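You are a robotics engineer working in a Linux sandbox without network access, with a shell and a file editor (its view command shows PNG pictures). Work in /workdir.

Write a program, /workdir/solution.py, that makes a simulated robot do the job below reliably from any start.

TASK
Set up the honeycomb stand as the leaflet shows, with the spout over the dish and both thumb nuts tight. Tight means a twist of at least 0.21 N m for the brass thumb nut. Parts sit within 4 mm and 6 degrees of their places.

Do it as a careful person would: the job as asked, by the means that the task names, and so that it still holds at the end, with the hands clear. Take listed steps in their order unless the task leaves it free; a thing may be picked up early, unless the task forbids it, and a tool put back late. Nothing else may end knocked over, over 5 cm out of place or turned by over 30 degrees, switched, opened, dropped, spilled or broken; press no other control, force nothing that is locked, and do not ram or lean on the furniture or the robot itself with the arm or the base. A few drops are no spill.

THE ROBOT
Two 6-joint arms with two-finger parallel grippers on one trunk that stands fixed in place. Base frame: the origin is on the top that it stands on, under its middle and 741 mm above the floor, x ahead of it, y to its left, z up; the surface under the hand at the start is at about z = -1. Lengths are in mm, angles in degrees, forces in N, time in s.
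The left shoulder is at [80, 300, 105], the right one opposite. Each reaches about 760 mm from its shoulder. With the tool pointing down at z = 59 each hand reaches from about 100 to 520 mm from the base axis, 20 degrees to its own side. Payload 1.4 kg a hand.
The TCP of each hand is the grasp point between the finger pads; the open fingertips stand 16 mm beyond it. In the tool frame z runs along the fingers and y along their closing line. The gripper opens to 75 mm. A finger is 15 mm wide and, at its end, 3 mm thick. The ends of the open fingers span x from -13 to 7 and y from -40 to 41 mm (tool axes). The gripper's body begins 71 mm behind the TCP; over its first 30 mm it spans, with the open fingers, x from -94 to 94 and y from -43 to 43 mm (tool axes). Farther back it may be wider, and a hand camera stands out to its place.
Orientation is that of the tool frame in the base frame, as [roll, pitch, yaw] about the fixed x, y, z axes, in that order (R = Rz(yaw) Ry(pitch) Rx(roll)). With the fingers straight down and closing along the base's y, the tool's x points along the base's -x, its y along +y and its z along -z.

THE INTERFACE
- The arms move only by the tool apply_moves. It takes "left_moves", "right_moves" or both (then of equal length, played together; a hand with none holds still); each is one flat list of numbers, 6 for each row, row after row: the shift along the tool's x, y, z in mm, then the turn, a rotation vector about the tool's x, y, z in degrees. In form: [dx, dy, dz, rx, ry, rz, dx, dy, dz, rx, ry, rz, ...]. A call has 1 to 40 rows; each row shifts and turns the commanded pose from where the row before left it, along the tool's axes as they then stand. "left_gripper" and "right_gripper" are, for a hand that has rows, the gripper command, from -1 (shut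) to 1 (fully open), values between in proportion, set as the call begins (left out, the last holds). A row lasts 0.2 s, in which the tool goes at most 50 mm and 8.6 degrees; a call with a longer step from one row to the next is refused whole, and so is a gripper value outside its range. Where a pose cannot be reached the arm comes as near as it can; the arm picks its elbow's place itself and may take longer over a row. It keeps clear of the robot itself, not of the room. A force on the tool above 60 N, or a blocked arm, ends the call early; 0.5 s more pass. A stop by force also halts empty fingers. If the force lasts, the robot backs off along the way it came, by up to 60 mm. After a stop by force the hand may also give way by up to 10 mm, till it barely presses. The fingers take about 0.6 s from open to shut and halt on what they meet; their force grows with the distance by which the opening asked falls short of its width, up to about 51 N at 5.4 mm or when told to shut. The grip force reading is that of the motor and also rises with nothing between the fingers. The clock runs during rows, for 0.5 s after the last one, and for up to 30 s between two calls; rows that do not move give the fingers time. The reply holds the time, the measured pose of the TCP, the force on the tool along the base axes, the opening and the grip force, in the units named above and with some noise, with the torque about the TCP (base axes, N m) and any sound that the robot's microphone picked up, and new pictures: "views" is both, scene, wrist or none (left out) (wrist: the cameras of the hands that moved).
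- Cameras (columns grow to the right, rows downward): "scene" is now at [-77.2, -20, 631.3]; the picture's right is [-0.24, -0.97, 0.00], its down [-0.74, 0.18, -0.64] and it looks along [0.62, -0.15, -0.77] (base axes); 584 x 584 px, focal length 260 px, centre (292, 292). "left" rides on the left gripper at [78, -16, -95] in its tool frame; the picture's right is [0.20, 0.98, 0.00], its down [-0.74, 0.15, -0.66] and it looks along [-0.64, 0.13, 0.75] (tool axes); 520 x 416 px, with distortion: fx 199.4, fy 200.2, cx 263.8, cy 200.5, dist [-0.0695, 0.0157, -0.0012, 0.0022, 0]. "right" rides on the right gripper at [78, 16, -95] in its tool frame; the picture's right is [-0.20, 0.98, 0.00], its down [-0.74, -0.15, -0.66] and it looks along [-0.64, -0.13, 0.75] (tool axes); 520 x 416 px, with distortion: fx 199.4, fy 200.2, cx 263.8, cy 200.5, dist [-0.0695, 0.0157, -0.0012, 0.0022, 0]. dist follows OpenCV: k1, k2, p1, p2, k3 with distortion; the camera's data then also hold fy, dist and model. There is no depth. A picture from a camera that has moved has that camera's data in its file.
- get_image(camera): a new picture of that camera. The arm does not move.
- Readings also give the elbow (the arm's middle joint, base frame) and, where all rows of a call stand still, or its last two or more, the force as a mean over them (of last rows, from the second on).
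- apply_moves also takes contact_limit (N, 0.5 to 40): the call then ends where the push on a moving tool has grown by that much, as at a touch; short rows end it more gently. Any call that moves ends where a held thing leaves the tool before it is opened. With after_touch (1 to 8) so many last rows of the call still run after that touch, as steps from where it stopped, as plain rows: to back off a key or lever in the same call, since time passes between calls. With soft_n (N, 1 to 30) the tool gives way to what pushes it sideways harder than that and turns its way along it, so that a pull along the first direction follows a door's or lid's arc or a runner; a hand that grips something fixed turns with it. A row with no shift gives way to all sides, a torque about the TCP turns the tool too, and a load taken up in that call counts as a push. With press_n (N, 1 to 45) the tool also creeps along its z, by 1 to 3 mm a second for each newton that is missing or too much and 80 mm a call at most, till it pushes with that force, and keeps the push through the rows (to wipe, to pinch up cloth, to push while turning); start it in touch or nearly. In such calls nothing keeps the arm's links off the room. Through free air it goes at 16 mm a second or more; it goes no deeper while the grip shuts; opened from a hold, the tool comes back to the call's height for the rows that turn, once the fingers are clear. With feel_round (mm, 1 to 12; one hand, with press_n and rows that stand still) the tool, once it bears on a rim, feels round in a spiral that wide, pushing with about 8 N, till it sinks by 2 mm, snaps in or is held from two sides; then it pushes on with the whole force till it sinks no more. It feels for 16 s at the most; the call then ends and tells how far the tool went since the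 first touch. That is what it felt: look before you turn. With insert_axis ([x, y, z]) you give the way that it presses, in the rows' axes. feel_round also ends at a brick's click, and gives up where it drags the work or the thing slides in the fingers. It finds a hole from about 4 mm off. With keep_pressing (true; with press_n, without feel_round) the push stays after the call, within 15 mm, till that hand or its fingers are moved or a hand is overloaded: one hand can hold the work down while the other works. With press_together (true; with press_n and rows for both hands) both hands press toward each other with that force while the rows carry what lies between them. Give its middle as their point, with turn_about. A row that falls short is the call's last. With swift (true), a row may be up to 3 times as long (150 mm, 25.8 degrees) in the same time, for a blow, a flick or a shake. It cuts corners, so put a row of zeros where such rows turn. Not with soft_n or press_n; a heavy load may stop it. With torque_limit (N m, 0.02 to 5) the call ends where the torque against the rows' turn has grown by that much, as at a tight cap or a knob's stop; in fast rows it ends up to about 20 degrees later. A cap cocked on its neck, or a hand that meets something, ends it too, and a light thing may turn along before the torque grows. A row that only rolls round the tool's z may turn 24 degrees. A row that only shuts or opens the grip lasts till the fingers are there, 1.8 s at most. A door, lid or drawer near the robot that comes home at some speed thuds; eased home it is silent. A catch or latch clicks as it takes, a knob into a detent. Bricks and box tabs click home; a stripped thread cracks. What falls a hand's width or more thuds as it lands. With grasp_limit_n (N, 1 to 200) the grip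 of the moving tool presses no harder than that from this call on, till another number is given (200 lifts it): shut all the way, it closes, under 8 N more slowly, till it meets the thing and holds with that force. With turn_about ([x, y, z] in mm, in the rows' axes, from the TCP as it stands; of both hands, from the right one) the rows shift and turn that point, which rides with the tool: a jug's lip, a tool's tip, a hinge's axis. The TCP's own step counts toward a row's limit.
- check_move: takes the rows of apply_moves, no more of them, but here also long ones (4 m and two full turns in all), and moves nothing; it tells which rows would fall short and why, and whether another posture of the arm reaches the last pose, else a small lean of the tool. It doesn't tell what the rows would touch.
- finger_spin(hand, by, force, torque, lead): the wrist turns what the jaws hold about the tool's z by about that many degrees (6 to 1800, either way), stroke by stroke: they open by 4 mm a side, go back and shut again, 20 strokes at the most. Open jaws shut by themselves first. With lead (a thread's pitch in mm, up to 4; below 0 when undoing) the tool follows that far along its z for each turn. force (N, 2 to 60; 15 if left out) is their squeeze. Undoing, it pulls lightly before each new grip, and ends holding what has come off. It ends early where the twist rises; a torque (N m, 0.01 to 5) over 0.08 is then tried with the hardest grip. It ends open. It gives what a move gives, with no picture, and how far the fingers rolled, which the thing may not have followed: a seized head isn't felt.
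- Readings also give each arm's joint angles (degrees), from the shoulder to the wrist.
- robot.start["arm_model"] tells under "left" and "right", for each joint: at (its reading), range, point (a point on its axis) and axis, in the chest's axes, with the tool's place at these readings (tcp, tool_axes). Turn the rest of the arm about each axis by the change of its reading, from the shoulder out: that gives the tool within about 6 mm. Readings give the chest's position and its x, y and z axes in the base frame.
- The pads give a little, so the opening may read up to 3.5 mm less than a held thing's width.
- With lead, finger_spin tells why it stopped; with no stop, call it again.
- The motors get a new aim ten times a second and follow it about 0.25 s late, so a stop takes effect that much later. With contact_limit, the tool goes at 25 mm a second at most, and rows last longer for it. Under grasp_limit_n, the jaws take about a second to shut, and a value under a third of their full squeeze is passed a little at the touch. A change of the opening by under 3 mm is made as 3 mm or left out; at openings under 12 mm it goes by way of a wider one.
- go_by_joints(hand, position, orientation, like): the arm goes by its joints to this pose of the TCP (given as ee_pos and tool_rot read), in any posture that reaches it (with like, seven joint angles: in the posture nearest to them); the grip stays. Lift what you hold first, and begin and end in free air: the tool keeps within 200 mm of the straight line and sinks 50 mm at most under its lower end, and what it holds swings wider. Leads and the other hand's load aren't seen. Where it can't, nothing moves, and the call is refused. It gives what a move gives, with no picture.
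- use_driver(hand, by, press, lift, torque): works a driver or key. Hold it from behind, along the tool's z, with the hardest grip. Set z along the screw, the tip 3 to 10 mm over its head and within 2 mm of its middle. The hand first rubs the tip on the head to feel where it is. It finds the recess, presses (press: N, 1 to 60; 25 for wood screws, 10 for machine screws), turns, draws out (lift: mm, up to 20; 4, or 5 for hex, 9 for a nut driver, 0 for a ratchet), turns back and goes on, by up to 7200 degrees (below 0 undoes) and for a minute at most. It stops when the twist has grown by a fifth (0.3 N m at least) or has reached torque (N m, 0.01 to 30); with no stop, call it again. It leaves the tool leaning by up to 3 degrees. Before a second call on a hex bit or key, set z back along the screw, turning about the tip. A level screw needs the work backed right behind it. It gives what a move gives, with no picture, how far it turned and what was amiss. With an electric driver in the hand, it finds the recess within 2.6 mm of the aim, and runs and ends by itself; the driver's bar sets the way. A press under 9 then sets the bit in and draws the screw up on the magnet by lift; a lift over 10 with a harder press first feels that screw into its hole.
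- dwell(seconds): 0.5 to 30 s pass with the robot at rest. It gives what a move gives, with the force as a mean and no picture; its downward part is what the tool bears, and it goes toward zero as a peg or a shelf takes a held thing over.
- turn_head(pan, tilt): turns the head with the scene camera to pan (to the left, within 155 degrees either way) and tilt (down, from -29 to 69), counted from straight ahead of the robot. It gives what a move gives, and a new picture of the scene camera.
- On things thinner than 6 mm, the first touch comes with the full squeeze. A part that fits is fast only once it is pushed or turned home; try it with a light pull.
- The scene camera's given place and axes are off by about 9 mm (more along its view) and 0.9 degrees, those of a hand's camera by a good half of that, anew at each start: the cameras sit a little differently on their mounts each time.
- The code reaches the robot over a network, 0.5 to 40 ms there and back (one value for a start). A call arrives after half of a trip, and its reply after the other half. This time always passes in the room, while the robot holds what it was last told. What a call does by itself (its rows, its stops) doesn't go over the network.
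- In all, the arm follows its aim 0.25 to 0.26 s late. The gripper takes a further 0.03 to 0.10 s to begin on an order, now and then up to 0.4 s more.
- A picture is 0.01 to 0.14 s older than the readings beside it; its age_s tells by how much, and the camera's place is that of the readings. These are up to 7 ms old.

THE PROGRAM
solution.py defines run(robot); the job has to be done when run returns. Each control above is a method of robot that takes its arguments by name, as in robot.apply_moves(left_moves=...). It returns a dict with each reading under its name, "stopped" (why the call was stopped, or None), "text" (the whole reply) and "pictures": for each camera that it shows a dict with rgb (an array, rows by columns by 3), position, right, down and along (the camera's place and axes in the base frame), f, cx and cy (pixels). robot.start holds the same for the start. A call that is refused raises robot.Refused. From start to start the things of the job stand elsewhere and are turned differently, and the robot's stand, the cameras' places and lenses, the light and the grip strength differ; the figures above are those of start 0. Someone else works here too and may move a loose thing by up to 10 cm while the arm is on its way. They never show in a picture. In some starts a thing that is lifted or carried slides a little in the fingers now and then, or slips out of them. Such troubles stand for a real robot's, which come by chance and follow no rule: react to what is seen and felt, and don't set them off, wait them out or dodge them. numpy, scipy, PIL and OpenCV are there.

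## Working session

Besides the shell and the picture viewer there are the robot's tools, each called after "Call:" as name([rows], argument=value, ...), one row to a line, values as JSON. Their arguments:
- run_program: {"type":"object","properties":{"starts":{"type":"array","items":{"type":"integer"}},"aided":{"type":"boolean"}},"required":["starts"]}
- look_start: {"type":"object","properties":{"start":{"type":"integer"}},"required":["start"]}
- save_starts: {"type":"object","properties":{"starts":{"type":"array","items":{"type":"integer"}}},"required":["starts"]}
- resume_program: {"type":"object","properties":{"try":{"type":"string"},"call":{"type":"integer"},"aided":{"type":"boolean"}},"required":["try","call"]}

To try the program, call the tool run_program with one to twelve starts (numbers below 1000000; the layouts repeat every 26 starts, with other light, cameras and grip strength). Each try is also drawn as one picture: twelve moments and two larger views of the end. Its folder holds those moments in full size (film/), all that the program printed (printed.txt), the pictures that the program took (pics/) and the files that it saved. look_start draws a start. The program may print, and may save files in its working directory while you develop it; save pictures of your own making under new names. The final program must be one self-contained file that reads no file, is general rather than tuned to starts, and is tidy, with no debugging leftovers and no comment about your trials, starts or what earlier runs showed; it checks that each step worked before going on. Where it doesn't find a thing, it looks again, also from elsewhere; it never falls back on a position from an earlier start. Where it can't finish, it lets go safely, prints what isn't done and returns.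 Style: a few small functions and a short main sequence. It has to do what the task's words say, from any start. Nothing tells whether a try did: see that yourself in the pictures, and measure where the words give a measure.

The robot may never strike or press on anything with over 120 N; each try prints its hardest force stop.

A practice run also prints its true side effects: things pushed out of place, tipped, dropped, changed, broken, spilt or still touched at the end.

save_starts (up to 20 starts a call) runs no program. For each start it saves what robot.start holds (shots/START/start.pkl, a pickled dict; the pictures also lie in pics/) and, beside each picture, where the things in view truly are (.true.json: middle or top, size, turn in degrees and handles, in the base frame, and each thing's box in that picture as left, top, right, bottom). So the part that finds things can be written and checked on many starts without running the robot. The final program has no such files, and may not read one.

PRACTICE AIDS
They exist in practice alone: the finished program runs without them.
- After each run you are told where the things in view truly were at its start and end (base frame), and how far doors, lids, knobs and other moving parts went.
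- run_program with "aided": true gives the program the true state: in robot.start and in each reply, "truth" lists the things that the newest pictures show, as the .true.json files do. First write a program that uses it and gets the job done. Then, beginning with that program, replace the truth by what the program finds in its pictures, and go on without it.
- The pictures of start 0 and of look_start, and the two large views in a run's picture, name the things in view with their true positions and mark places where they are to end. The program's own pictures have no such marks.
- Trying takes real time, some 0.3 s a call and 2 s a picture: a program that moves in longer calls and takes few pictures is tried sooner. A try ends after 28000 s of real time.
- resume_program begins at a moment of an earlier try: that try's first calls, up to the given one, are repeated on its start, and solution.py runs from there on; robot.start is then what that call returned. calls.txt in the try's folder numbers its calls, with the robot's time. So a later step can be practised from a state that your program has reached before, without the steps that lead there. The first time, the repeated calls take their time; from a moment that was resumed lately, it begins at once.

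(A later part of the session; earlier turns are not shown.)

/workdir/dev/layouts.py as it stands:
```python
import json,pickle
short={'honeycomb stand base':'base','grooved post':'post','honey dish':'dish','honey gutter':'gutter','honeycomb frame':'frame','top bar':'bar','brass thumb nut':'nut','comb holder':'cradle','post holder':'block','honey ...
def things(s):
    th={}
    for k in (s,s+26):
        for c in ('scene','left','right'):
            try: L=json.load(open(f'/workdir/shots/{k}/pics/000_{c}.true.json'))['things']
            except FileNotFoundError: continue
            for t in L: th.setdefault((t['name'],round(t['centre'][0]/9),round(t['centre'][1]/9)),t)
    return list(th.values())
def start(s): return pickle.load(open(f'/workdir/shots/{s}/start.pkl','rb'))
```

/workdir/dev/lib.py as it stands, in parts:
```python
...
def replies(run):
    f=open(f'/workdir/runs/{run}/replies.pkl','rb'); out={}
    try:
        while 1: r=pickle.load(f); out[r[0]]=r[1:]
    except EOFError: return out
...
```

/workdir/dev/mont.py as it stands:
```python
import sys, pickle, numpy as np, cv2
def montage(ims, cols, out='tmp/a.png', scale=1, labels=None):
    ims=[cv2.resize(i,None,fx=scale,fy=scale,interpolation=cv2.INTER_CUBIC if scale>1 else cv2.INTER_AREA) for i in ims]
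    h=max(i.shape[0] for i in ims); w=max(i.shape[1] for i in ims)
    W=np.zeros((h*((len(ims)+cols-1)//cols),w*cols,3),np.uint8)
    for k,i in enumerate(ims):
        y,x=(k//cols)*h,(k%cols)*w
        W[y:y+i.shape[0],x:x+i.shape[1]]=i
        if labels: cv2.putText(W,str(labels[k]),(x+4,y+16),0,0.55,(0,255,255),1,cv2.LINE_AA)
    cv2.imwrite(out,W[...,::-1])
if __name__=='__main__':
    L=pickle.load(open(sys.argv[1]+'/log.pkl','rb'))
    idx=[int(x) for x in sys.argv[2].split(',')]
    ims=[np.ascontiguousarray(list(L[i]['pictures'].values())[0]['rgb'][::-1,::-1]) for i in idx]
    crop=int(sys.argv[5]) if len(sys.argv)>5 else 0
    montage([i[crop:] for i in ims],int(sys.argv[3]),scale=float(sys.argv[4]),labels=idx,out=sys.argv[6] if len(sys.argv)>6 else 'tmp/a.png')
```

```bash
cd /workdir && cat src/70_assembly.py; cat tmp/full.py; cat dev/harness.py; cat dev/mk.sh dev/s.sh dev/o.sh dev/ed.py
```

```text
# ---------------------------------------------------------------- assembling

HOVER, SEAT = 12, pose((-4, 0, 202))
CATCH, THREAD = 30, 2160  # a nut's turn till it has caught, and till it is down on the bar; the pitch is 1 mm
TWIST = 0.4  # N m, enough above the 0.21 asked to make up for the noise of the reading


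class Place:
    """Where a part belongs on another, how far it slides down to get there, and the spots that have to mate."""

    def __init__(self, shape, on, T, depth, marks, drops=(0,)):
        self.shape, self.on, self.T, self.depth, self.marks, self.drops = shape, on, T, depth, apply(T, marks), drops
        self.thing, self.ways = None, turned(Z, np.arange(0, 360, shape.period or 15))
        if shape is BAR:
            self.ways = np.vstack([self.ways, self.ways @ pose(2 * shape.centre, 180 * X)])

    def middle(self):
        return apply(self.on.pose() @ self.T, self.shape.centre)

    def goals(self):
        """For each way the part can go in: its station, its final pose, and how far it has to slide by itself."""
        return {Station("goal", self.on.pose() @ self.T @ shifted(Z, drop) @ way, self.depth + HOVER - drop, drop / 3,
                        -CATCH * (self.shape is NUT)): (self.T @ way, drop) for way in self.ways for drop in self.drops}


def around(r, z, *spots):
    return [(x + r * c, y + r * s, z) for x, y in spots or [(0, 0)] for c, s in circle(1)]


def leaflet(room):
    """The places of the parts, in the leaflet's order."""
    base, drops = room.all(BASE)[0], (0, 10, 20, 35, 50)
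    return [Place(DISH, base, pose((0, -42, 27.5)), 7, around(32, 8)),
            *[Place(POST, base, pose((110 * s, 29, 9), (90 + 90 * s) * Z), 19, around(26, 22)) for s in BOTH],
            Place(GUTTER, base, pose((0, 8, 75)), 138, around(8, 128, (104, 21), (-104, 21)), drops),
            Place(FRAME, base, pose((0, 29, 97)), 116, around(8, 106, (104, 0), (-104, 0)), drops),
            Place(BAR, base, pose((0, 29, 199)), 19, around(5, 18, (114, 0), (-114, 0)), (0, 5, 12)),
            *[Place(NUT, post, SEAT @ shifted(Z, THREAD / 360), 1, around(5, 1) + around(16, 24)) for post in room.all(POST)]]


class Fitting:
    """A held part over its place, watched by both hands."""

    def __init__(self, room, place):
        goals = place.goals()
        self.home, self.drop = goals[bring(room, place.thing, list(goals))]
        self.room, self.place, self.thing, self.arm, self.aside = room, place, place.thing, place.thing.on, (0, 0)

    def tool(self, height, turn=0):
        return self.place.on.pose() @ pose((*self.aside, height)) @ self.home @ turned(Z, turn) @ inv(self.thing.local())

    def miss(self):
        """How far the mating spots of the part are from where they end."""
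        spots = self.place.marks - self.place.depth * Z
        return apply(inv(self.place.on.pose()) @ self.thing.pose() @ inv(self.home), spots) - spots

    def height(self):
        return self.miss()[:, 2].mean()

    def measure(self, anew):
        """Finds how the part lies in the fingers and where the stand is; anew, the other hand picks new viewpoints."""
        room, arm, place = self.room, self.arm, self.place
        views = room.look(arm) if anew else room.look(*room.arms)
        avoid = [arm.body(arm.solve(self.tool(height, turn)), 75, self.thing)
                 for height in np.arange(0, place.depth, 35) for turn in {0, -CATCH * (place.shape is NUT)}]
        for _ in range(2 * anew):
            views += watch(arm.other, apply(place.on.pose(), place.marks), views, avoid)
        base, *parts = room.stand()
        room.confirm(views, lying(base, 3, 1), *parts)
        room.confirm(views, in_hand(self.thing), base, *parts)

    def settle(self, height):
        for _ in range(6):
            self.arm.anchor()
            self.arm.glide(self.tool(height), 3)
            if norm((self.miss() - (*self.aside, height)) * (1, 1, 0.25)).max() < 0.9:
                break

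    def bear_down(self, force):
        return self.arm.strain(self.arm.goal, -force * Z, apply(self.thing.local(), self.thing.shape.centre))

    def wiggle(self):
        """Presses on the part and turns it to and fro. Tells whether it sank."""
        height, angle = self.height(), 250 / norm(np.ptp(self.place.marks, axis=0))
        turns = angle * np.array([0, 0.6, 0, -0.6, 0, 1, 0, -1, 0, 0.4, -0.4, 0])
        self.arm.play(self.arm.solve(self.tool(height - 1, turns)), push=self.bear_down(5))
        return self.height() < height - 3

    def slide_in(self, attempt):
        """Lowers the part till it is held up. Tells whether that is far enough in."""
        depth = self.place.depth
        self.settle(depth + 4)
        for height in np.linspace(depth - 8, self.drop - 4, int((depth - self.drop) / 20) + 2):
            self.arm.glide(self.tool(height), 3.5)
            if self.height() > max(height, self.drop) + 3.5 and not self.wiggle():
                break
        return self.height() < min(self.drop + min(depth / 2, 12 + 8 * attempt), depth - 3.5)

    def catch_thread(self):
        """Presses the nut on the stud and turns it. Tells whether it then withstands a light pull."""
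        arm = self.arm
        self.settle(3.5)
        for turn in (0, -CATCH):
            arm.glide(self.tool(-1, turn), 2, push=self.bear_down(2.5))
        low = self.height()
        arm.glide(self.tool(10, -CATCH), 2)
        return self.height() < low + 4

    def join(self):
        """Tries to get the part in, each time a little farther from where the hole is seen, and lets go of it."""
        arm, place = self.arm, self.place
        travel(arm, arm.solve(self.tool(place.depth + HOVER)))
        for attempt in range(10):
            self.measure(attempt % 4 == 0)
            self.aside = apply(turned(Z, 137.5 * attempt), X * attempt ** 0.5)[:2]
            if self.catch_thread() if place.shape is NUT else self.slide_in(attempt):
                release(arm)
                self.thing.put(self.home, place.on, (0.3, 0.25) if place.shape in (POST, NUT) else (1, 0.6))
                return back_off(arm)
            arm.glide(self.tool(place.depth + HOVER), 5)
        raise Trouble("it does not go in")


def nut_grip(nut, lean, turns):
    """Tool poses that pinch a nut with the very fingertips, clear of the bar."""
    return pose(nut.middle() + 3 * Z) @ turned(Z, turns) @ turned(Y, 180 - lean) @ pose((-1.5, 0, -11.5))


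def longest_stroke(room, nut):
    """The arm, its lean, and the first and last bearing of the longest turn that it can give the nut."""
    turns, strokes = np.arange(720, 0, -2.5), []
    for arm, lean in itertools.product(room.arms, range(-60, 76, 5)):
        q = arm.solve(shifted(Z, -3) @ nut_grip(nut, lean, turns))
        centres, radii = arm.spheres(q, 46)
        spare = arm_gaps(centres, radii, room.placed(nut), [arm.other.body(PARKED * MIRROR[arm.other.hand])])
        free = (arm.leeway(q) > 2.5) & (spare > 0.06 * norm(centres - nut.middle())[:, :-1]).all(1)
        stretch = turns[max(np.split(np.arange(len(turns)), np.flatnonzero(~free)), key=len)[1:]]
        if len(stretch) > 6:
            half = min(np.ptp(stretch), 125) / 2
            strokes.append((half - abs(lean) / 100, arm, lean, stretch.mean() + half, stretch.mean() - half))
    if not strokes:
        raise Trouble("no hand can turn it")
    return max(strokes, key=lambda stroke: stroke[0])[1:]


def tighten(room, nut):
    """Screws the nut down stroke by stroke, till it stops a fresh grip at once with the full twist."""
    arm, lean, first, last = longest_stroke(room, nut)

    def arc(a, b, step):
        return arm.solve(nut_grip(nut, lean, np.linspace(a, b, int(abs(b - a) / step) + 2)))

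    park(arm.other)
    bearing, stiff = (first + last) / 2, False
    travel(arm, arm.solve(nut_grip(nut, lean, bearing) @ shifted(Z, -20)), 46)
    room.confirm(room.look(arm), nut, *[thing for thing in room.stand() if thing is not nut])
    arm.trim = -arm.slack.value
    arm.glide(nut_grip(nut, lean, bearing), 4)
    for _ in range(int(1.3 * THREAD / (first - last)) + 4):
        arm.play(arc(bearing, first, 7.8))
        left = 360 * (nut.local() - SEAT)[2, 3]
        gentle = stiff or left < first - last + 400
        grip(arm, 28, 200 if gentle else 20)
        begun, was_stiff, stiff = arm.pose(), stiff, False
        try:
            arm.play(arc(first, last, 3 if gentle else 7.8), torque_limit=TWIST)
        except Trouble as stop:
            if "torque" not in str(stop):
                raise
            stiff = True
        turn = twist(arm.pose() @ inv(begun))[5]
        arm.send([arm.aim], 46)
        arm.trim, bearing = -arm.slack.value, first + turn
        nut.put(shifted(Z, max(turn, -left) / 360) @ nut.local(), nut.on)
        if stiff and was_stiff and turn > -20:
            nut.put(SEAT, nut.on)
            return back_off(arm)
    raise Trouble("it does not get tight")


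def inspect(room, place):
    """Checks that a part sits in its place, from more sides if it does not seem to."""
    thing, views = place.thing, room.look(*room.arms)
    home, spread = thing.local(), thing.error.spread
    for arm in (None, *room.arms):
        if arm:
            views += watch(arm, apply(thing.pose(), thing.shape.points), views[2:])
        quality = room.refit(views, thing.doubt(2, 2, 4, 2, 2, 2), *[t for t in room.stand() if t is not thing])
        seen, shift = thing.pose(), thing.middle() - apply(place.on.pose() @ home, thing.shape.centre)
        tilt = norm(thing.error.value[3:5 + bool(thing.shape.period)])
        thing.put(home, place.on, spread)
        if quality > 0.5 and norm(shift) < 4.5 and tilt < 6:
            return
    if thing.shape is not NUT:
        thing.put(seen)
    thing.missing = quality <= 0.5
    raise Trouble("it does not sit right")


def install(room, place):
    """Gets a part to sit in its place, starting afresh after each mishap."""
    for _ in range(7):
        try:
            room.find_missing()
            if not place.thing or place.thing.on is not place.on:
                free = [thing for thing in room.all(place.shape) if thing not in room.stand()]
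                place.thing = min(free, key=lambda thing: (not thing.on, norm(thing.middle() - place.middle())))
                Fitting(room, place).join()
            if place.shape is NUT:
                tighten(room, place.thing)
            return inspect(room, place)
        except Trouble as trouble:
            print(f"{place.shape.name}: {trouble}")
            withdraw(room)
    raise Trouble("too many mishaps")


def run(robot):
    room, left = Room(robot), None
    try:
        room.explore()
        left = leaflet(room)
        while left:
            install(room, left[0])
            left.pop(0)
    except Trouble as trouble:
        print(f"Not done ({trouble}):", ", ".join(place.shape.name for place in left) if left else "all of it")
    withdraw(room)
_run=run
def brief(a): return '['+' '.join(f'{v:.1f}' for v in np.ravel(a))+']'
def tru(sh): return ' '.join(f'{brief(t[1])}y{t[3]:.0f}t{t[4]}' for t in truth({'comb frame':'frame'}.get(sh.name,sh.name)) if abs(t[1][0])<150 and abs(t[1][1])<90)
def wrap(owner,name,after):
    old=owner[name] if isinstance(owner,dict) else getattr(owner,name)
    def f(*a,**k):
        r=old(*a,**k); after(r,*a); return r
    owner.__setitem__(name,f) if isinstance(owner,dict) else setattr(owner,name,f)
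def instrument():
    G=globals(); G['print']=lambda *a:log('PRINT',*a)
    def dump(r,s,views,*things):
        k=0
        while os.path.exists(f'fit_{SPY.n}_{k}.pkl'): k+=1
        pickle.dump((s,views,things,SPY.truth,r),open(f'fit_{SPY.n}_{k}.pkl','wb'))
    Q=[]; wrap(Room,'refit',lambda r,*a:Q.append(r))
    oc=Room.confirm
    def confirm(s,views,*things):
        T=things[0].local()
        try: oc(s,views,*things)
        finally: dump(0,s,views,*things); log(' conf',things[0].shape.name,len(views),brief(Q[-2:]),brief(apply(things[0].local(),things[0].shape.centre)-apply(T,things[0].shape.centre)),f'{norm(twist(inv(T)@things[0].local())[3:]):.1f}')
    Room.confirm=confirm
    oi=inspect
    def ins(room,place):
        orf=Room.refit
        def rf(s,views,*things,**k):
            r=orf(s,views,*things,**k); dump(r,s,views,*things); log(' insp',len(views),f'{r:.1f}',brief(things[0].error.value),tru(place.shape)); return r
        Room.refit=rf
        try: oi(room,place)
        finally: Room.refit=orf
    G['inspect']=ins
    wrap(G,'take',lambda r,arm,t,g,w:log(' took',arm.hand,arm.opening,brief(twist(inv(t.local()))[:3])))
    wrap(G,'put_down',lambda r,t,T:log(' put down'))
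    wrap(Fitting,'settle',lambda r,s,h:log(' settled',brief(s.miss().mean(0)),tru(s.thing.shape)))
    for n in ('slide_in','catch_thread'): wrap(Fitting,n,lambda r,s,*a:log(' IN' if r else ' notin',brief(s.miss().mean(0)),tru(s.thing.shape),f'drop{s.drop}'*bool(s.drop)))
    wrap(Fitting,'wiggle',lambda r,s:log(' wiggle',r,brief(s.miss().mean(0)),tru(s.thing.shape)))
    wrap(G,'longest_stroke',lambda r,*a:log(' stroke',r[0].hand,r[1],r[2]-r[3]))
    wrap(G,'search',lambda r,t,*a:log(' found',t.shape.name,f'{r:.2f}',brief(t.middle()),f'up{t.pose()[2,2]:.0f}') if SPY.n>70 else 0)
    osv=Room.survey
    def sv(s,views,*a): pickle.dump((s,views,a),open(f'survey_{SPY.n}.pkl','wb')); osv(s,views,*a); log('surveyed',f'{s.clarity:.2f}')
    Room.survey=sv
    wrap(G,'leaflet',lambda r,room:G.update(LEFT=r))
    oin=install
    def inst(room,place): save(room,place.shape.name,left=LEFT); oin(room,place)
    G['install']=inst
def finish(room):
    seen={}
    if SPY.truth:
        b=room.all(BASE)[0].middle(); room.glance(float(np.degrees(np.arctan2(b[1],b[0]+80))),50)
        log('FINAL',' | '.join(sh.name[-4:]+' '+tru(sh) for sh in (DISH,POST,GUTTER,FRAME,BAR,NUT)))
def run(robot):
    instrument(); rooms=[]
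    try:
        if RESUME:
            d=restore(robot,*RESUME); room=d['room']; globals()['LEFT']=left=d['left']; rooms.append(room)
            for _ in range(min(STEPS,len(left))): install(room,left[0]); left.pop(0)
            withdraw(room)
        else:
            wrap(Room,'explore',lambda r,s:rooms.append(s)); _run(Spy(robot))
        finish(rooms[0])
    except Exception: log(traceback.format_exc())
RESUME,STEPS=None,9
# dev only: logging, checkpoints
import os,sys,pickle,types,time,traceback,builtins
np.set_printoptions(precision=2,suppress=True,linewidth=220)
_T0=time.time(); _m=types.ModuleType('sol'); sys.modules['sol']=_m
for _n,_c in list(globals().items()):
    if isinstance(_c,type) and _n in ('Room','Arm','Stance','Thing','Unknown','View','Shape','Station','Place'): _c.__module__='sol'; setattr(_m,_n,_c)
def _shape(n): return [s for s in globals().values() if isinstance(s,Shape) and s.name==n][0]
_shape.__module__='sol'; _m._shape=_shape
Shape.__reduce__=lambda s:(_shape,(s.name,))
Room.__getstate__=lambda s:{k:v for k,v in s.__dict__.items() if k!='robot'}
def _vget(s):
    if not hasattr(s,'png'): s.png=cv2.imencode('.png',s.rgb,[cv2.IMWRITE_PNG_COMPRESSION,1])[1]
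    return {k:v for k,v in s.__dict__.items() if k not in('image','rgb')}
def _vset(s,d):
    s.__dict__.update(d); s.rgb=cv2.imdecode(s.png,1); s.image=cv2.GaussianBlur(np.float32(s.rgb)@OPPONENT.T,(0,0),0.6)
View.__getstate__,View.__setstate__=_vget,_vset
Unknown.mean=0
class Spy:
    def __init__(s,robot,n=0): s.r,s.n,s.start,s.Refused,s.last,s.truth=robot,n,robot.start,robot.Refused,robot.start,[]; globals()['SPY']=s
    def __getattr__(s,name):
        def f(**kw):
            r=getattr(s.r,name)(**kw); s.n+=1; s.last=r
            if 'truth' in r: s.truth=r['truth']
            with open('replies.pkl','ab') as o: pickle.dump((s.n,name,kw,{k:v for k,v in r.items() if k!='pictures'}),o)
            if r['stopped']: log('STOP',r['stopped'][:200])
            for l in r['text'].split('\n')[bool(r['stopped']):]:
                if not l.startswith(('time_s','left_','right_','chest','head pan','left joints allow','right joints allow')): log('TEXT',l[:220])
            return r
        return f
def log(*a):
    with open('out.txt','a') as o: builtins.print(f"[{SPY.n} {SPY.last.get('time_s',0):.0f}s {time.time()-_T0:.0f}r]",*a,file=o)
def save(room,tag='',**extra):
    pickle.dump(dict(room=room,**extra),open(f'ck_{SPY.n}.pkl','wb')); log('checkpoint',tag)
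def restore(robot,run,n):
    d=pickle.load(open(f'/workdir/runs/{run}/ck_{n}.pkl','rb')); d['room'].robot=Spy(robot,n); return d
def spy_fits():
    old=Room.refit
    def refit(s,views,*things,**kw):
        k=0
        while os.path.exists(f'fit_{SPY.n}_{k}.pkl'): k+=1
        with open(f'fit_{SPY.n}_{k}.pkl','wb') as o:
            r=old(s,views,*things,**kw); pickle.dump((s,views,things,SPY.truth,r),o)
        return r
    Room.refit=refit
def truth(*names):
    b=[t for t in SPY.truth if 'stand base' in t['name']]
    B=inv(pose(b[0]['centre'][:2]+[b[0]['foot_top_z'][0]],b[0]['yaw']*Z)) if b else np.eye(4)
    return [(t['name'][-6:],apply(B,t['centre']).round(1).tolist(),round(t['foot_top_z'][0]+B[2,3]),(t['yaw']-(b[0]['yaw'] if b else 0)+180)%360-180,t['tilt']) for t in SPY.truth if any(t['name'].endswith(n) for n in names)]
#!/bin/bash
# dev/mk.sh exp.py : src + harness + experiment -> solution.py
cd /workdir; python3 - "$@" <<'P'
import glob,sys
files=sorted(glob.glob('src/[0-9]*.py'))+(['dev/harness.py']+sys.argv[1:] if sys.argv[1:] else [])
open('solution.py','w').write('\n\n'.join(open(f).read().strip()+'\n' for f in files))
P
python3 -m py_compile solution.py && wc -l solution.py
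#!/bin/bash
# summary of a batch
for d in /workdir/runs/$1_start*; do r=$(basename $d); echo "== $r $(grep -c notin $d/out.txt) notin, $(grep -c 'wiggle True' $d/out.txt)/$(grep -c wiggle $d/out.txt) wiggles"; /workdir/dev/o.sh $r | grep -E 'PRINT|FINAL|Error|TEXT [^s]|found' | sed -E 's/ [0-9]+r\]/]/; s/approached as far as the arm can: row [0-9]+//; s/; the commanded pose is now the measured one//; s/\.0\b//g' | cut -c1-${2:-250}; done
#!/bin/bash
sed -E 's/array\(//g; s/\]\)/]/g; s/ +/ /g; s/\[ /[/g; s/np.float64//g' /workdir/runs/$1/out.txt | grep -v '^ [^F]' | grep -v '^$'
def sub(p,a,b,n=1):
    p=path(p); s=open(p).read(); assert s.count(a)>=1,(p,a); open(p,'w').write(s.replace(a,b) if n==0 else s.replace(a,b,n))
def cut(p,a,b,new):
    p=path(p); s=open(p).read(); i=s.index(a); j=s.index(b,i) if b else len(s); open(p,'w').write(s[:i]+new+s[j:])
def path(p):
    import glob
    return glob.glob(f'/workdir/src/{p}_*.py')[0] if isinstance(p,int) else p
```

```bash
cd /workdir && cat dev/lib.py; cat tmp/hopeval.py; cat tmp/det.py; ls runs | tail -30
```

```text
import os; os.environ['OMP_NUM_THREADS']='1'; os.environ['OPENBLAS_NUM_THREADS']='1'
import glob,sys,pickle,time,types
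sys.path.insert(0,'/workdir/dev')
for _f in sorted(glob.glob('/workdir/src/[0-9]*.py')): exec(compile(open(_f).read(),_f,'exec'))
from mont import montage
import layouts
np.set_printoptions(precision=2,suppress=True,linewidth=200)
NAMES={'honeycomb stand base':BASE,'grooved post':POST,'honey dish':DISH,'honey gutter':GUTTER,'honeycomb frame':FRAME,'top bar':BAR,'brass thumb nut':NUT,'comb holder':CRADLE,'post holder':BLOCK,'honeycomb stand leaflet':LEAFLET}
def true_things(L):
    out={}
    for t in L:
        if t['name'] in NAMES:
            sh=NAMES[t['name']]; T=pose(t['centre'][:2]+[6*(sh is FRAME)],Z*t['yaw'])@pose((0,49*(sh is LEAFLET),0))@sh.rests[int(t['tilt']==90)]
            if not any(o.shape is sh and norm((o.pose()-T)[:3,3])<5 for o in out): out[Thing(sh,T)]=1
    return list(out)
def load_survey(run):
    run='/workdir/runs/'+run
    if os.path.exists(run+'/survey.pkl'):
        room,views=pickle.load(open(run+'/survey.pkl','rb')); s=int(run.split('start')[1])%26
        for v in views: del v.png
        return room,views,true_things([t for n,r in replies(run[14:]).items() if n<56 for t in r[2].get('truth',[])]+layouts.things(s))
    L=pickle.load(open(run+'/log.pkl','rb')); room=Room(types.SimpleNamespace(start=L[0])); views=[]
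    for r in L:
        for a in room.arms: a.note(r)
        for c,p in r['pictures'].items():
            if r is not L[0] or c=='scene': views.append(View(p,room.arms,{a.hand:a for a in room.arms}.get(c),room.head))
    return room,views,true_things([t for r in L for t in r['truth']])
def yaw(T): return np.degrees(np.arctan2(T[1,0],T[0,0]))
def compare(things,truth):
    m=[min([o for o in truth if o.shape is t.shape] or [t],key=lambda o:norm(o.middle()-t.middle())) for t in things]
    cen=lambda L:np.array([t.middle()[:2]@(1,1j) for t in L]); a,b=cen(things),cen(m); ok=(abs(a-b)<25)&[t.shape not in(LEAFLET,PLATE) for t in things]
    r=((b[ok]-b[ok].mean())*np.conj(a[ok]-a[ok].mean())).sum(); sc=abs(r)/(abs(a[ok]-a[ok].mean())**2).sum(); r/=abs(r); e=(a-a[ok].mean())*r*sc+b[ok].mean()-b
    return sc,[(t,abs(d),(yaw(t.pose())+np.angle(r,1)-yaw(o.pose())+t.shape.period/2)%max(t.shape.period,1e-9)-t.shape.period/2) for t,o,d in zip(things,m,e)]
def draw(view,things,scale=2,scenery=()):
    im=cv2.resize(view.rgb,None,fx=scale,fy=scale,interpolation=cv2.INTER_CUBIC); C=view.chain()[0]; B=view.blockers({*things,*scenery})
    for t in things:
        for u in outline(view,C,t.chain(view)[0],t.shape,B)[1]: cv2.circle(im,tuple(np.rint(((u+.5)*scale-.5)*16).astype(int).tolist()),14,(255,0,255) if isinstance(t.on,Arm) else (0,255,0),-1,cv2.LINE_AA,4)
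    return im
def crop(view,things,at,size=110,scale=4,scenery=()):
    u,ok=view.project(apply(inv(view.chain()[0]),np.array([at],float))); im=draw(view,things,scale,scenery)
    return cv2.getRectSubPix(im,(size*scale,size*scale),tuple(np.clip(u[0],0,600)*scale))
exec(open('/workdir/dev/harness.py').read())
def load_fit(run,n): return pickle.load(open(f'/workdir/runs/{run}/fit_{n if "_" in str(n) else str(n)+"_0"}.pkl','rb'))
def replies(run):
    f=open(f'/workdir/runs/{run}/replies.pkl','rb'); out={}
    try:
        while 1: r=pickle.load(f); out[r[0]]=r[1:]
    except EOFError: return out
def show(run,ns,out='tmp/v.png',scale=1.3,cols=3,all_things=False,zoom=None):
    ims=[]
    for n in ns:
        room,views,things,tr,res=load_fit(run,n)
        for v in views:
            if zoom: im=crop(v,list(things),zoom[0](room,things),zoom[1],zoom[2],room.things)
            else: im=draw(v,room.things if all_things else list(things),scale,room.things)
            cv2.putText(im,f'{n} {v.arm.hand if v.arm else "scene"}',(4,16),0,.6,(255,255,0),2); ims.append(im)
    sheet(ims,out,cols)
def sheet(ims,out='tmp/v.png',cols=3):
    h,w=max(i.shape[0] for i in ims),max(i.shape[1] for i in ims); cols=min(cols,len(ims)); M=np.zeros((h*-(-len(ims)//cols),w*cols,3),np.uint8)
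    for k,i in enumerate(ims): M[k//cols*h:k//cols*h+i.shape[0],k%cols*w:k%cols*w+i.shape[1]]=i
    cv2.imwrite(out,M[...,::-1])
def load_survey2(run,n=55):
    room,views,a=pickle.load(open(f'/workdir/runs/{run}/survey_{n}.pkl','rb')); s=int(run.split('start')[1])%26
    return room,views,a,true_things([t for k,r in replies(run).items() if n-55<k<=n for t in r[2].get('truth',[])]+layouts.things(s)*(n==55))
import pickle,glob,numpy as np,itertools
np.set_printoptions(precision=2,suppress=True,linewidth=200)
D=[d for f in sorted(glob.glob('/workdir/tmp/hop_*.pkl')) for d in pickle.load(open(f,'rb')) if np.isfinite(d[4]).all() and d[4][:,0].max()>.55]
def pick(r,p,lam,mu,s):
    e=np.log(r[:,0]+.01)+p*np.log(r[:,1]+1)-(lam+mu/np.sqrt(r[0,1]+1))*np.log(1+(r[:,2]/s)**2)
    return e.argmax()
err=lambda x:x[...,3]+0.5*x[...,4]
loss=lambda r,k:max(0,err(r[k])-err(r[r[:,0]>.8*r[:,0].max()]).min()-3)
print(len(D),'none',sum(loss(d[4],0) for d in D))
S=sorted((sum(loss(d[4],pick(d[4],*a)) for d in D),a) for a in itertools.product((0,.25,.5,.75,1),(0,.02,.04,.08),(0,.4,.8,1.6),(1,2,4)))
for s in S[:10]: print(round(s[0],1),s[1])
for d in D:
    k=pick(d[4],*S[0][1]); r=d[4]
    if loss(r,k)>1: print(*d[:4],r[0],r[k])
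exec(open('dev/lib.py').read())
for run in sys.argv[1:]:
    room,views,truth=load_survey(run); t0=time.time(); room.clarity=0
    room.things=[Thing(PLATE,arm.seat) for arm in room.arms]
    room.survey(views,[[Thing(s) for s in g] for g in (LARGE,SMALL)],[u for arm in room.arms for u in (arm.foot, arm.offsets, arm.mount)] + [room.head])
    sc,c=compare(room.things[2:],truth)
    print(run,f'{time.time()-t0:.0f}s clarity {room.clarity:.2f}',[(t.shape.name,round(d),round(a)) for t,d,a in c if (d>3 or abs(a)>4)],flush=True)
010_start3
010_start7
010_start9
011_start0
012_start0
013_start14
013_start2
013_start21
013_start5
013_start7
013_start8
014_start5
015_start5
016_start5
017_start5
018_start5
019_start5
020_start0
021_start2
021_start5
021_start7
022_start24
023_start0
023_start12
023_start15
023_start17
023_start22
023_start4
023_start7
023_start8
```

```bash
cd /workdir && cp -r src bak/src_03 && for s in 0 7 15 17; do dev/o.sh 023_start$s | grep -E ' IN ' | sed -E 's/^\[[0-9]+ [0-9]+s [0-9]+r\]//' | cut -c1-26 | tr '\n' ' '; echo; done; cat > tmp/trim.py <<'E'
exec(open('dev/lib.py').read())
import re
for run in ('023_start0','023_start7','023_start15','023_start17'):
    R=replies(run)
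    for n,(name,kw,r) in R.items():
        if r['stopped'] and 'torque' not in r['stopped']: 
            h='left' if 'left_moves' in kw else 'right'
            print(run,n,r['stopped'][:90],[np.round(R[k][2][h+'_ee_pos']).tolist() for k in range(n-4,n+1)])
E
python3 tmp/trim.py; dev/s.sh 023 170
```

```text
 IN [-1.8 -0.1 2.9] [0.7 -  IN [-1.1 -0.5 1.1] [111.9  IN [-0.2 0.3 0.6] [109.9   IN [-1.2 -3.2 -1.0] [-0.4  IN [-1.0 0.5 0.3] [-0.5 2  IN [-0.1 0.7 1.9] [-0.5 2  IN [1.8 -0.4 0.3] [112.0   IN [-0.8 -0.1 0.9] [114.9 
 IN [0.3 0.5 1.6] [0.3 -41  IN [0.8 0.5 1.4] [109.4 3  IN [1.0 0.9 -0.8] [-110.6  IN [-0.3 2.4 1.7] [-0.9 9  IN [-1.2 2.3 1.9] [-2.1 2  IN [-0.4 -0.5 2.7] [-1.0   IN [-0.6 -1.9 1.3] [114.3  IN [0.6 -0.4 2.0] [114.5  
 IN [-1.0 -1.2 3.1] [0.5 -  IN [0.8 -0.5 0.8] [110.3   IN [-0.4 0.1 3.0] [110.3   IN [-1.3 1.8 -0.1] [0.4 7  IN [-0.6 2.1 0.2] [-0.3 2  IN [0.2 0.9 1.6] [-0.1 30  IN [2.4 -0.7 0.9] [111.7   IN [-2.0 -0.6 0.8] [113.9 
 IN [0.1 -0.7 3.3] [0.7 -4  IN [-0.3 0.8 1.0] [109.1   IN [-0.3 0.6 3.1] [109.1   IN [-2.0 -1.3 0.4] [-0.8   IN [-1.1 0.1 1.5] [-1.2 2  IN [-1.5 -1.5 1.6] [-3.3   IN [-0.3 2.5 1.0] [114.8   IN [-1.1 -1.5 0.7] [114.0 
023_start0 151 stopped in row 12 (right hand): the arm was blocked; the commanded pose is now the measure [[387.0, 73.0, 203.0], [387.0, 72.0, 202.0], [387.0, 71.0, 200.0], [386.0, 70.0, 198.0], [394.0, 69.0, 217.0]]
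023_start0 307 stopped in row 15 (right hand): the held thing left the tool; the commanded pose is now th [[486.0, -386.0, 30.0], [486.0, -387.0, 29.0], [488.0, -387.0, 58.0], [488.0, -387.0, 58.0], [548.0, -295.0, 260.0]]
023_start0 631 stopped in row 8 (left hand): the held thing left the tool; the commanded pose is now the  [[388.0, 80.0, 228.0], [387.0, 64.0, 238.0], [389.0, 60.0, 238.0], [385.0, 73.0, 231.0], [384.0, 77.0, 237.0]]
023_start7 503 stopped in row 6 (left hand): the held thing left the tool; the commanded pose is now the  [[216.0, -82.0, 11.0], [216.0, -82.0, 11.0], [217.0, -82.0, 40.0], [216.0, -82.0, 41.0], [245.0, -60.0, 106.0]]
== 023_start0 2 notin, 6/8 wiggles
[152 405s] PRINT post: stopped in row 12 (right hand): the arm was blocked
[308 795s] PRINT top bar: stopped in row 15 (right hand): the held thing left the tool
[360 940s] found top bar 0.37 [563.1 -315.1 6] up1
[605 1562s] PRINT thumb nut: the fingers did not get hold of it
[632 1638s] PRINT thumb nut: stopped in row 8 (left hand): the held thing left the tool
[651 1682s] FINAL dish [-0.3 -42.2 44]y152t0 | post [109.9 28.7 113]y179t0 [-110 29.5 113]y-1t0 | tter [-0.6 7 85]y0t0 | rame [0.5 28.2 146]y-180t0 | bar [-1.5 29 204]y0t
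== 023_start12 10 notin, 0/10 wiggles
[147 354s] PRINT dish: it does not go in
[165 399s] PRINT dish: the dish is not where it was
[217 545s] found dish 0.47 [176.4 -210 17] up1
[661 1673s] FINAL dish [0.2 -41.6 44]y112t0 | post [109.5 29.5 113]y179t0 [-109.6 28.4 113]y-1t0 | tter [0.6 8.2 86]y1t0 | rame [-1.1 29.3 147]y1t0 | bar [-1.3 30.2 205]y
== 023_start15 0 notin, 1/2 wiggles
[516 1385s] FINAL dish [0.5 -42.2 44]y142t0 | post [109.7 28.8 114]y-180t0 [-109.5 29 114]y-1t0 | tter [0.4 7.8 86]y0t0 | rame [0.5 29.2 147]y0t0 | bar [-0.3 28.6 205]y-1
== 023_start17 2 notin, 2/4 wiggles
[536 1357s] FINAL dish | post [109.8 30.2 114]y179t0 [-110.8 27.8 114]y-1t0 | tter [0.6 7.8 86]y1t0 | rame [-0.5 28.3 147]y-179t0 | bar [0.9 28.3 205]y-179t0 | nut [114 3
== 023_start22 4 notin, 10/14 wiggles
[282 719s] PRINT comb frame: it does not sit right
[323 814s] PRINT comb frame: it does not sit right
[362 913s] PRINT comb frame: it does not sit right
[467 1154s] PRINT thumb nut: the thumb nut is not where it was
[519 1299s] found thumb nut 0.09 [438.7 218.3 224.3] up1
[523 1323s] PRINT thumb nut: the thumb nut is not where it was
[578 1473s] found thumb nut 0.12 [463.7 801.5 8] up1
[613 1562s] PRINT thumb nut: the thumb nut is not where it was
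[665 1707s] found thumb nut 0.10 [693 782.2 8] up1
[669 1728s] PRINT thumb nut: the thumb nut is not where it was
[721 1872s] found thumb nut 0.07 [656.4 784.8 8] up1
[721 1872s] PRINT thumb nut: no way to grasp it and bring it there
[723 1894s] PRINT thumb nut: no way to grasp it and bring it there
[723 1894s] PRINT thumb nut: no way to grasp it and bring it there
[723 1894s] PRINT Not done (too many mishaps): thumb nut, thumb nut
[724 1903s] FINAL dish [0.5 -40.8 44]y-10t0 | post [-117.4 28.2 114]y0t4 [115.5 33.8 115]y-180t4 | tter [3.4 13 72]y-1t14 | rame [-6.8 27.2 139]y179t7 | bar [-14.9 31.6 2
== 023_start4 0 notin, 0/0 wiggles
[61 210s] TEXT left hand out of reach,  (row 2: the arm would meet the robot's body; short by 3 mm and 0 degrees)
[62 211s] PRINT dish: out of reach
[72 238s] TEXT left hand out of reach,  (row 2: the arm would meet the robot's body; short by 4 mm and 0 degrees)
[73 238s] PRINT dish: out of reach
[83 265s] TEXT left hand out of reach,  (row 2: the arm would meet the robot's body; short by 7 mm and 0 degrees)
[84 265s] PRINT dish: out of reach
[94 292s] TEXT left hand out of reach,  (row 2: the arm would meet the robot's body; short by 4 mm and 0 degrees)
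[95 292s] PRINT dish: out of reach
[105 318s] TEXT left hand out of reach,  (row 2: the arm would meet the robot's body; short by 8 mm and 0 degrees)
[106 319s] PRINT dish: out of reach
[116 346s] TEXT left hand out of reach,  (row 2: the arm would meet the robot's body; short by 4 mm and 0 degrees)
[117 346s] PRINT dish: out of reach
[127 373s] TEXT left hand out of reach,  (row 2: the arm would meet the robot's body; short by 6 mm and 0 degrees)
[128 374s] PRINT dish: out of reach
[133 386s] PRINT Not done (too many mishaps): dish, post, post, gutter, comb frame, top bar, thumb nut, thumb nut
[134 388s] FINAL dish | post | tter | rame | bar | nut 
== 023_start7 3 notin, 2/3 wiggles
[59 212s] PRINT dish: the dish is not where it was
[112 363s] found dish 0.44 [184.3 -80.5 17.1] up1
[256 708s] PRINT comb frame: the comb frame is not where it was
[504 1291s] PRINT thumb nut: stopped in row 6 (left hand): the held thing left the tool
[557 1444s] found thumb nut 0.41 [229.4 -100.2 8] up1
[675 1761s] FINAL dish [0.3 -41.2 44]y-146t0 | post [-110.6 28.6 114]y0t0 [109.4 30.6 114]y179t0 | tter [0.2 8.1 86]y1t0 | rame [-0.2 30.1 147]y1t0 | bar [-0 29.2 205]y-1
== 023_start8 0 notin, 0/1 wiggles
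[113 326s] PRINT post: the fingers did not get hold of it
[124 352s] PRINT post: the fingers did not get hold of it
[135 376s] PRINT post: the fingers did not get hold of it
[146 397s] PRINT post: the fingers did not get hold of it
[157 419s] PRINT post: the fingers did not get hold of it
[168 443s] PRINT post: the fingers did not get hold of it
[179 467s] PRINT post: the fingers did not get hold of it
[183 476s] PRINT Not done (too many mishaps): post, gutter, comb frame, top bar, thumb nut, thumb nut
[184 477s] FINAL dish [0.8 -41.8 44]y50t0 | post [110.6 28.2 113]y-180t0 | tter | rame | bar | nut 
```

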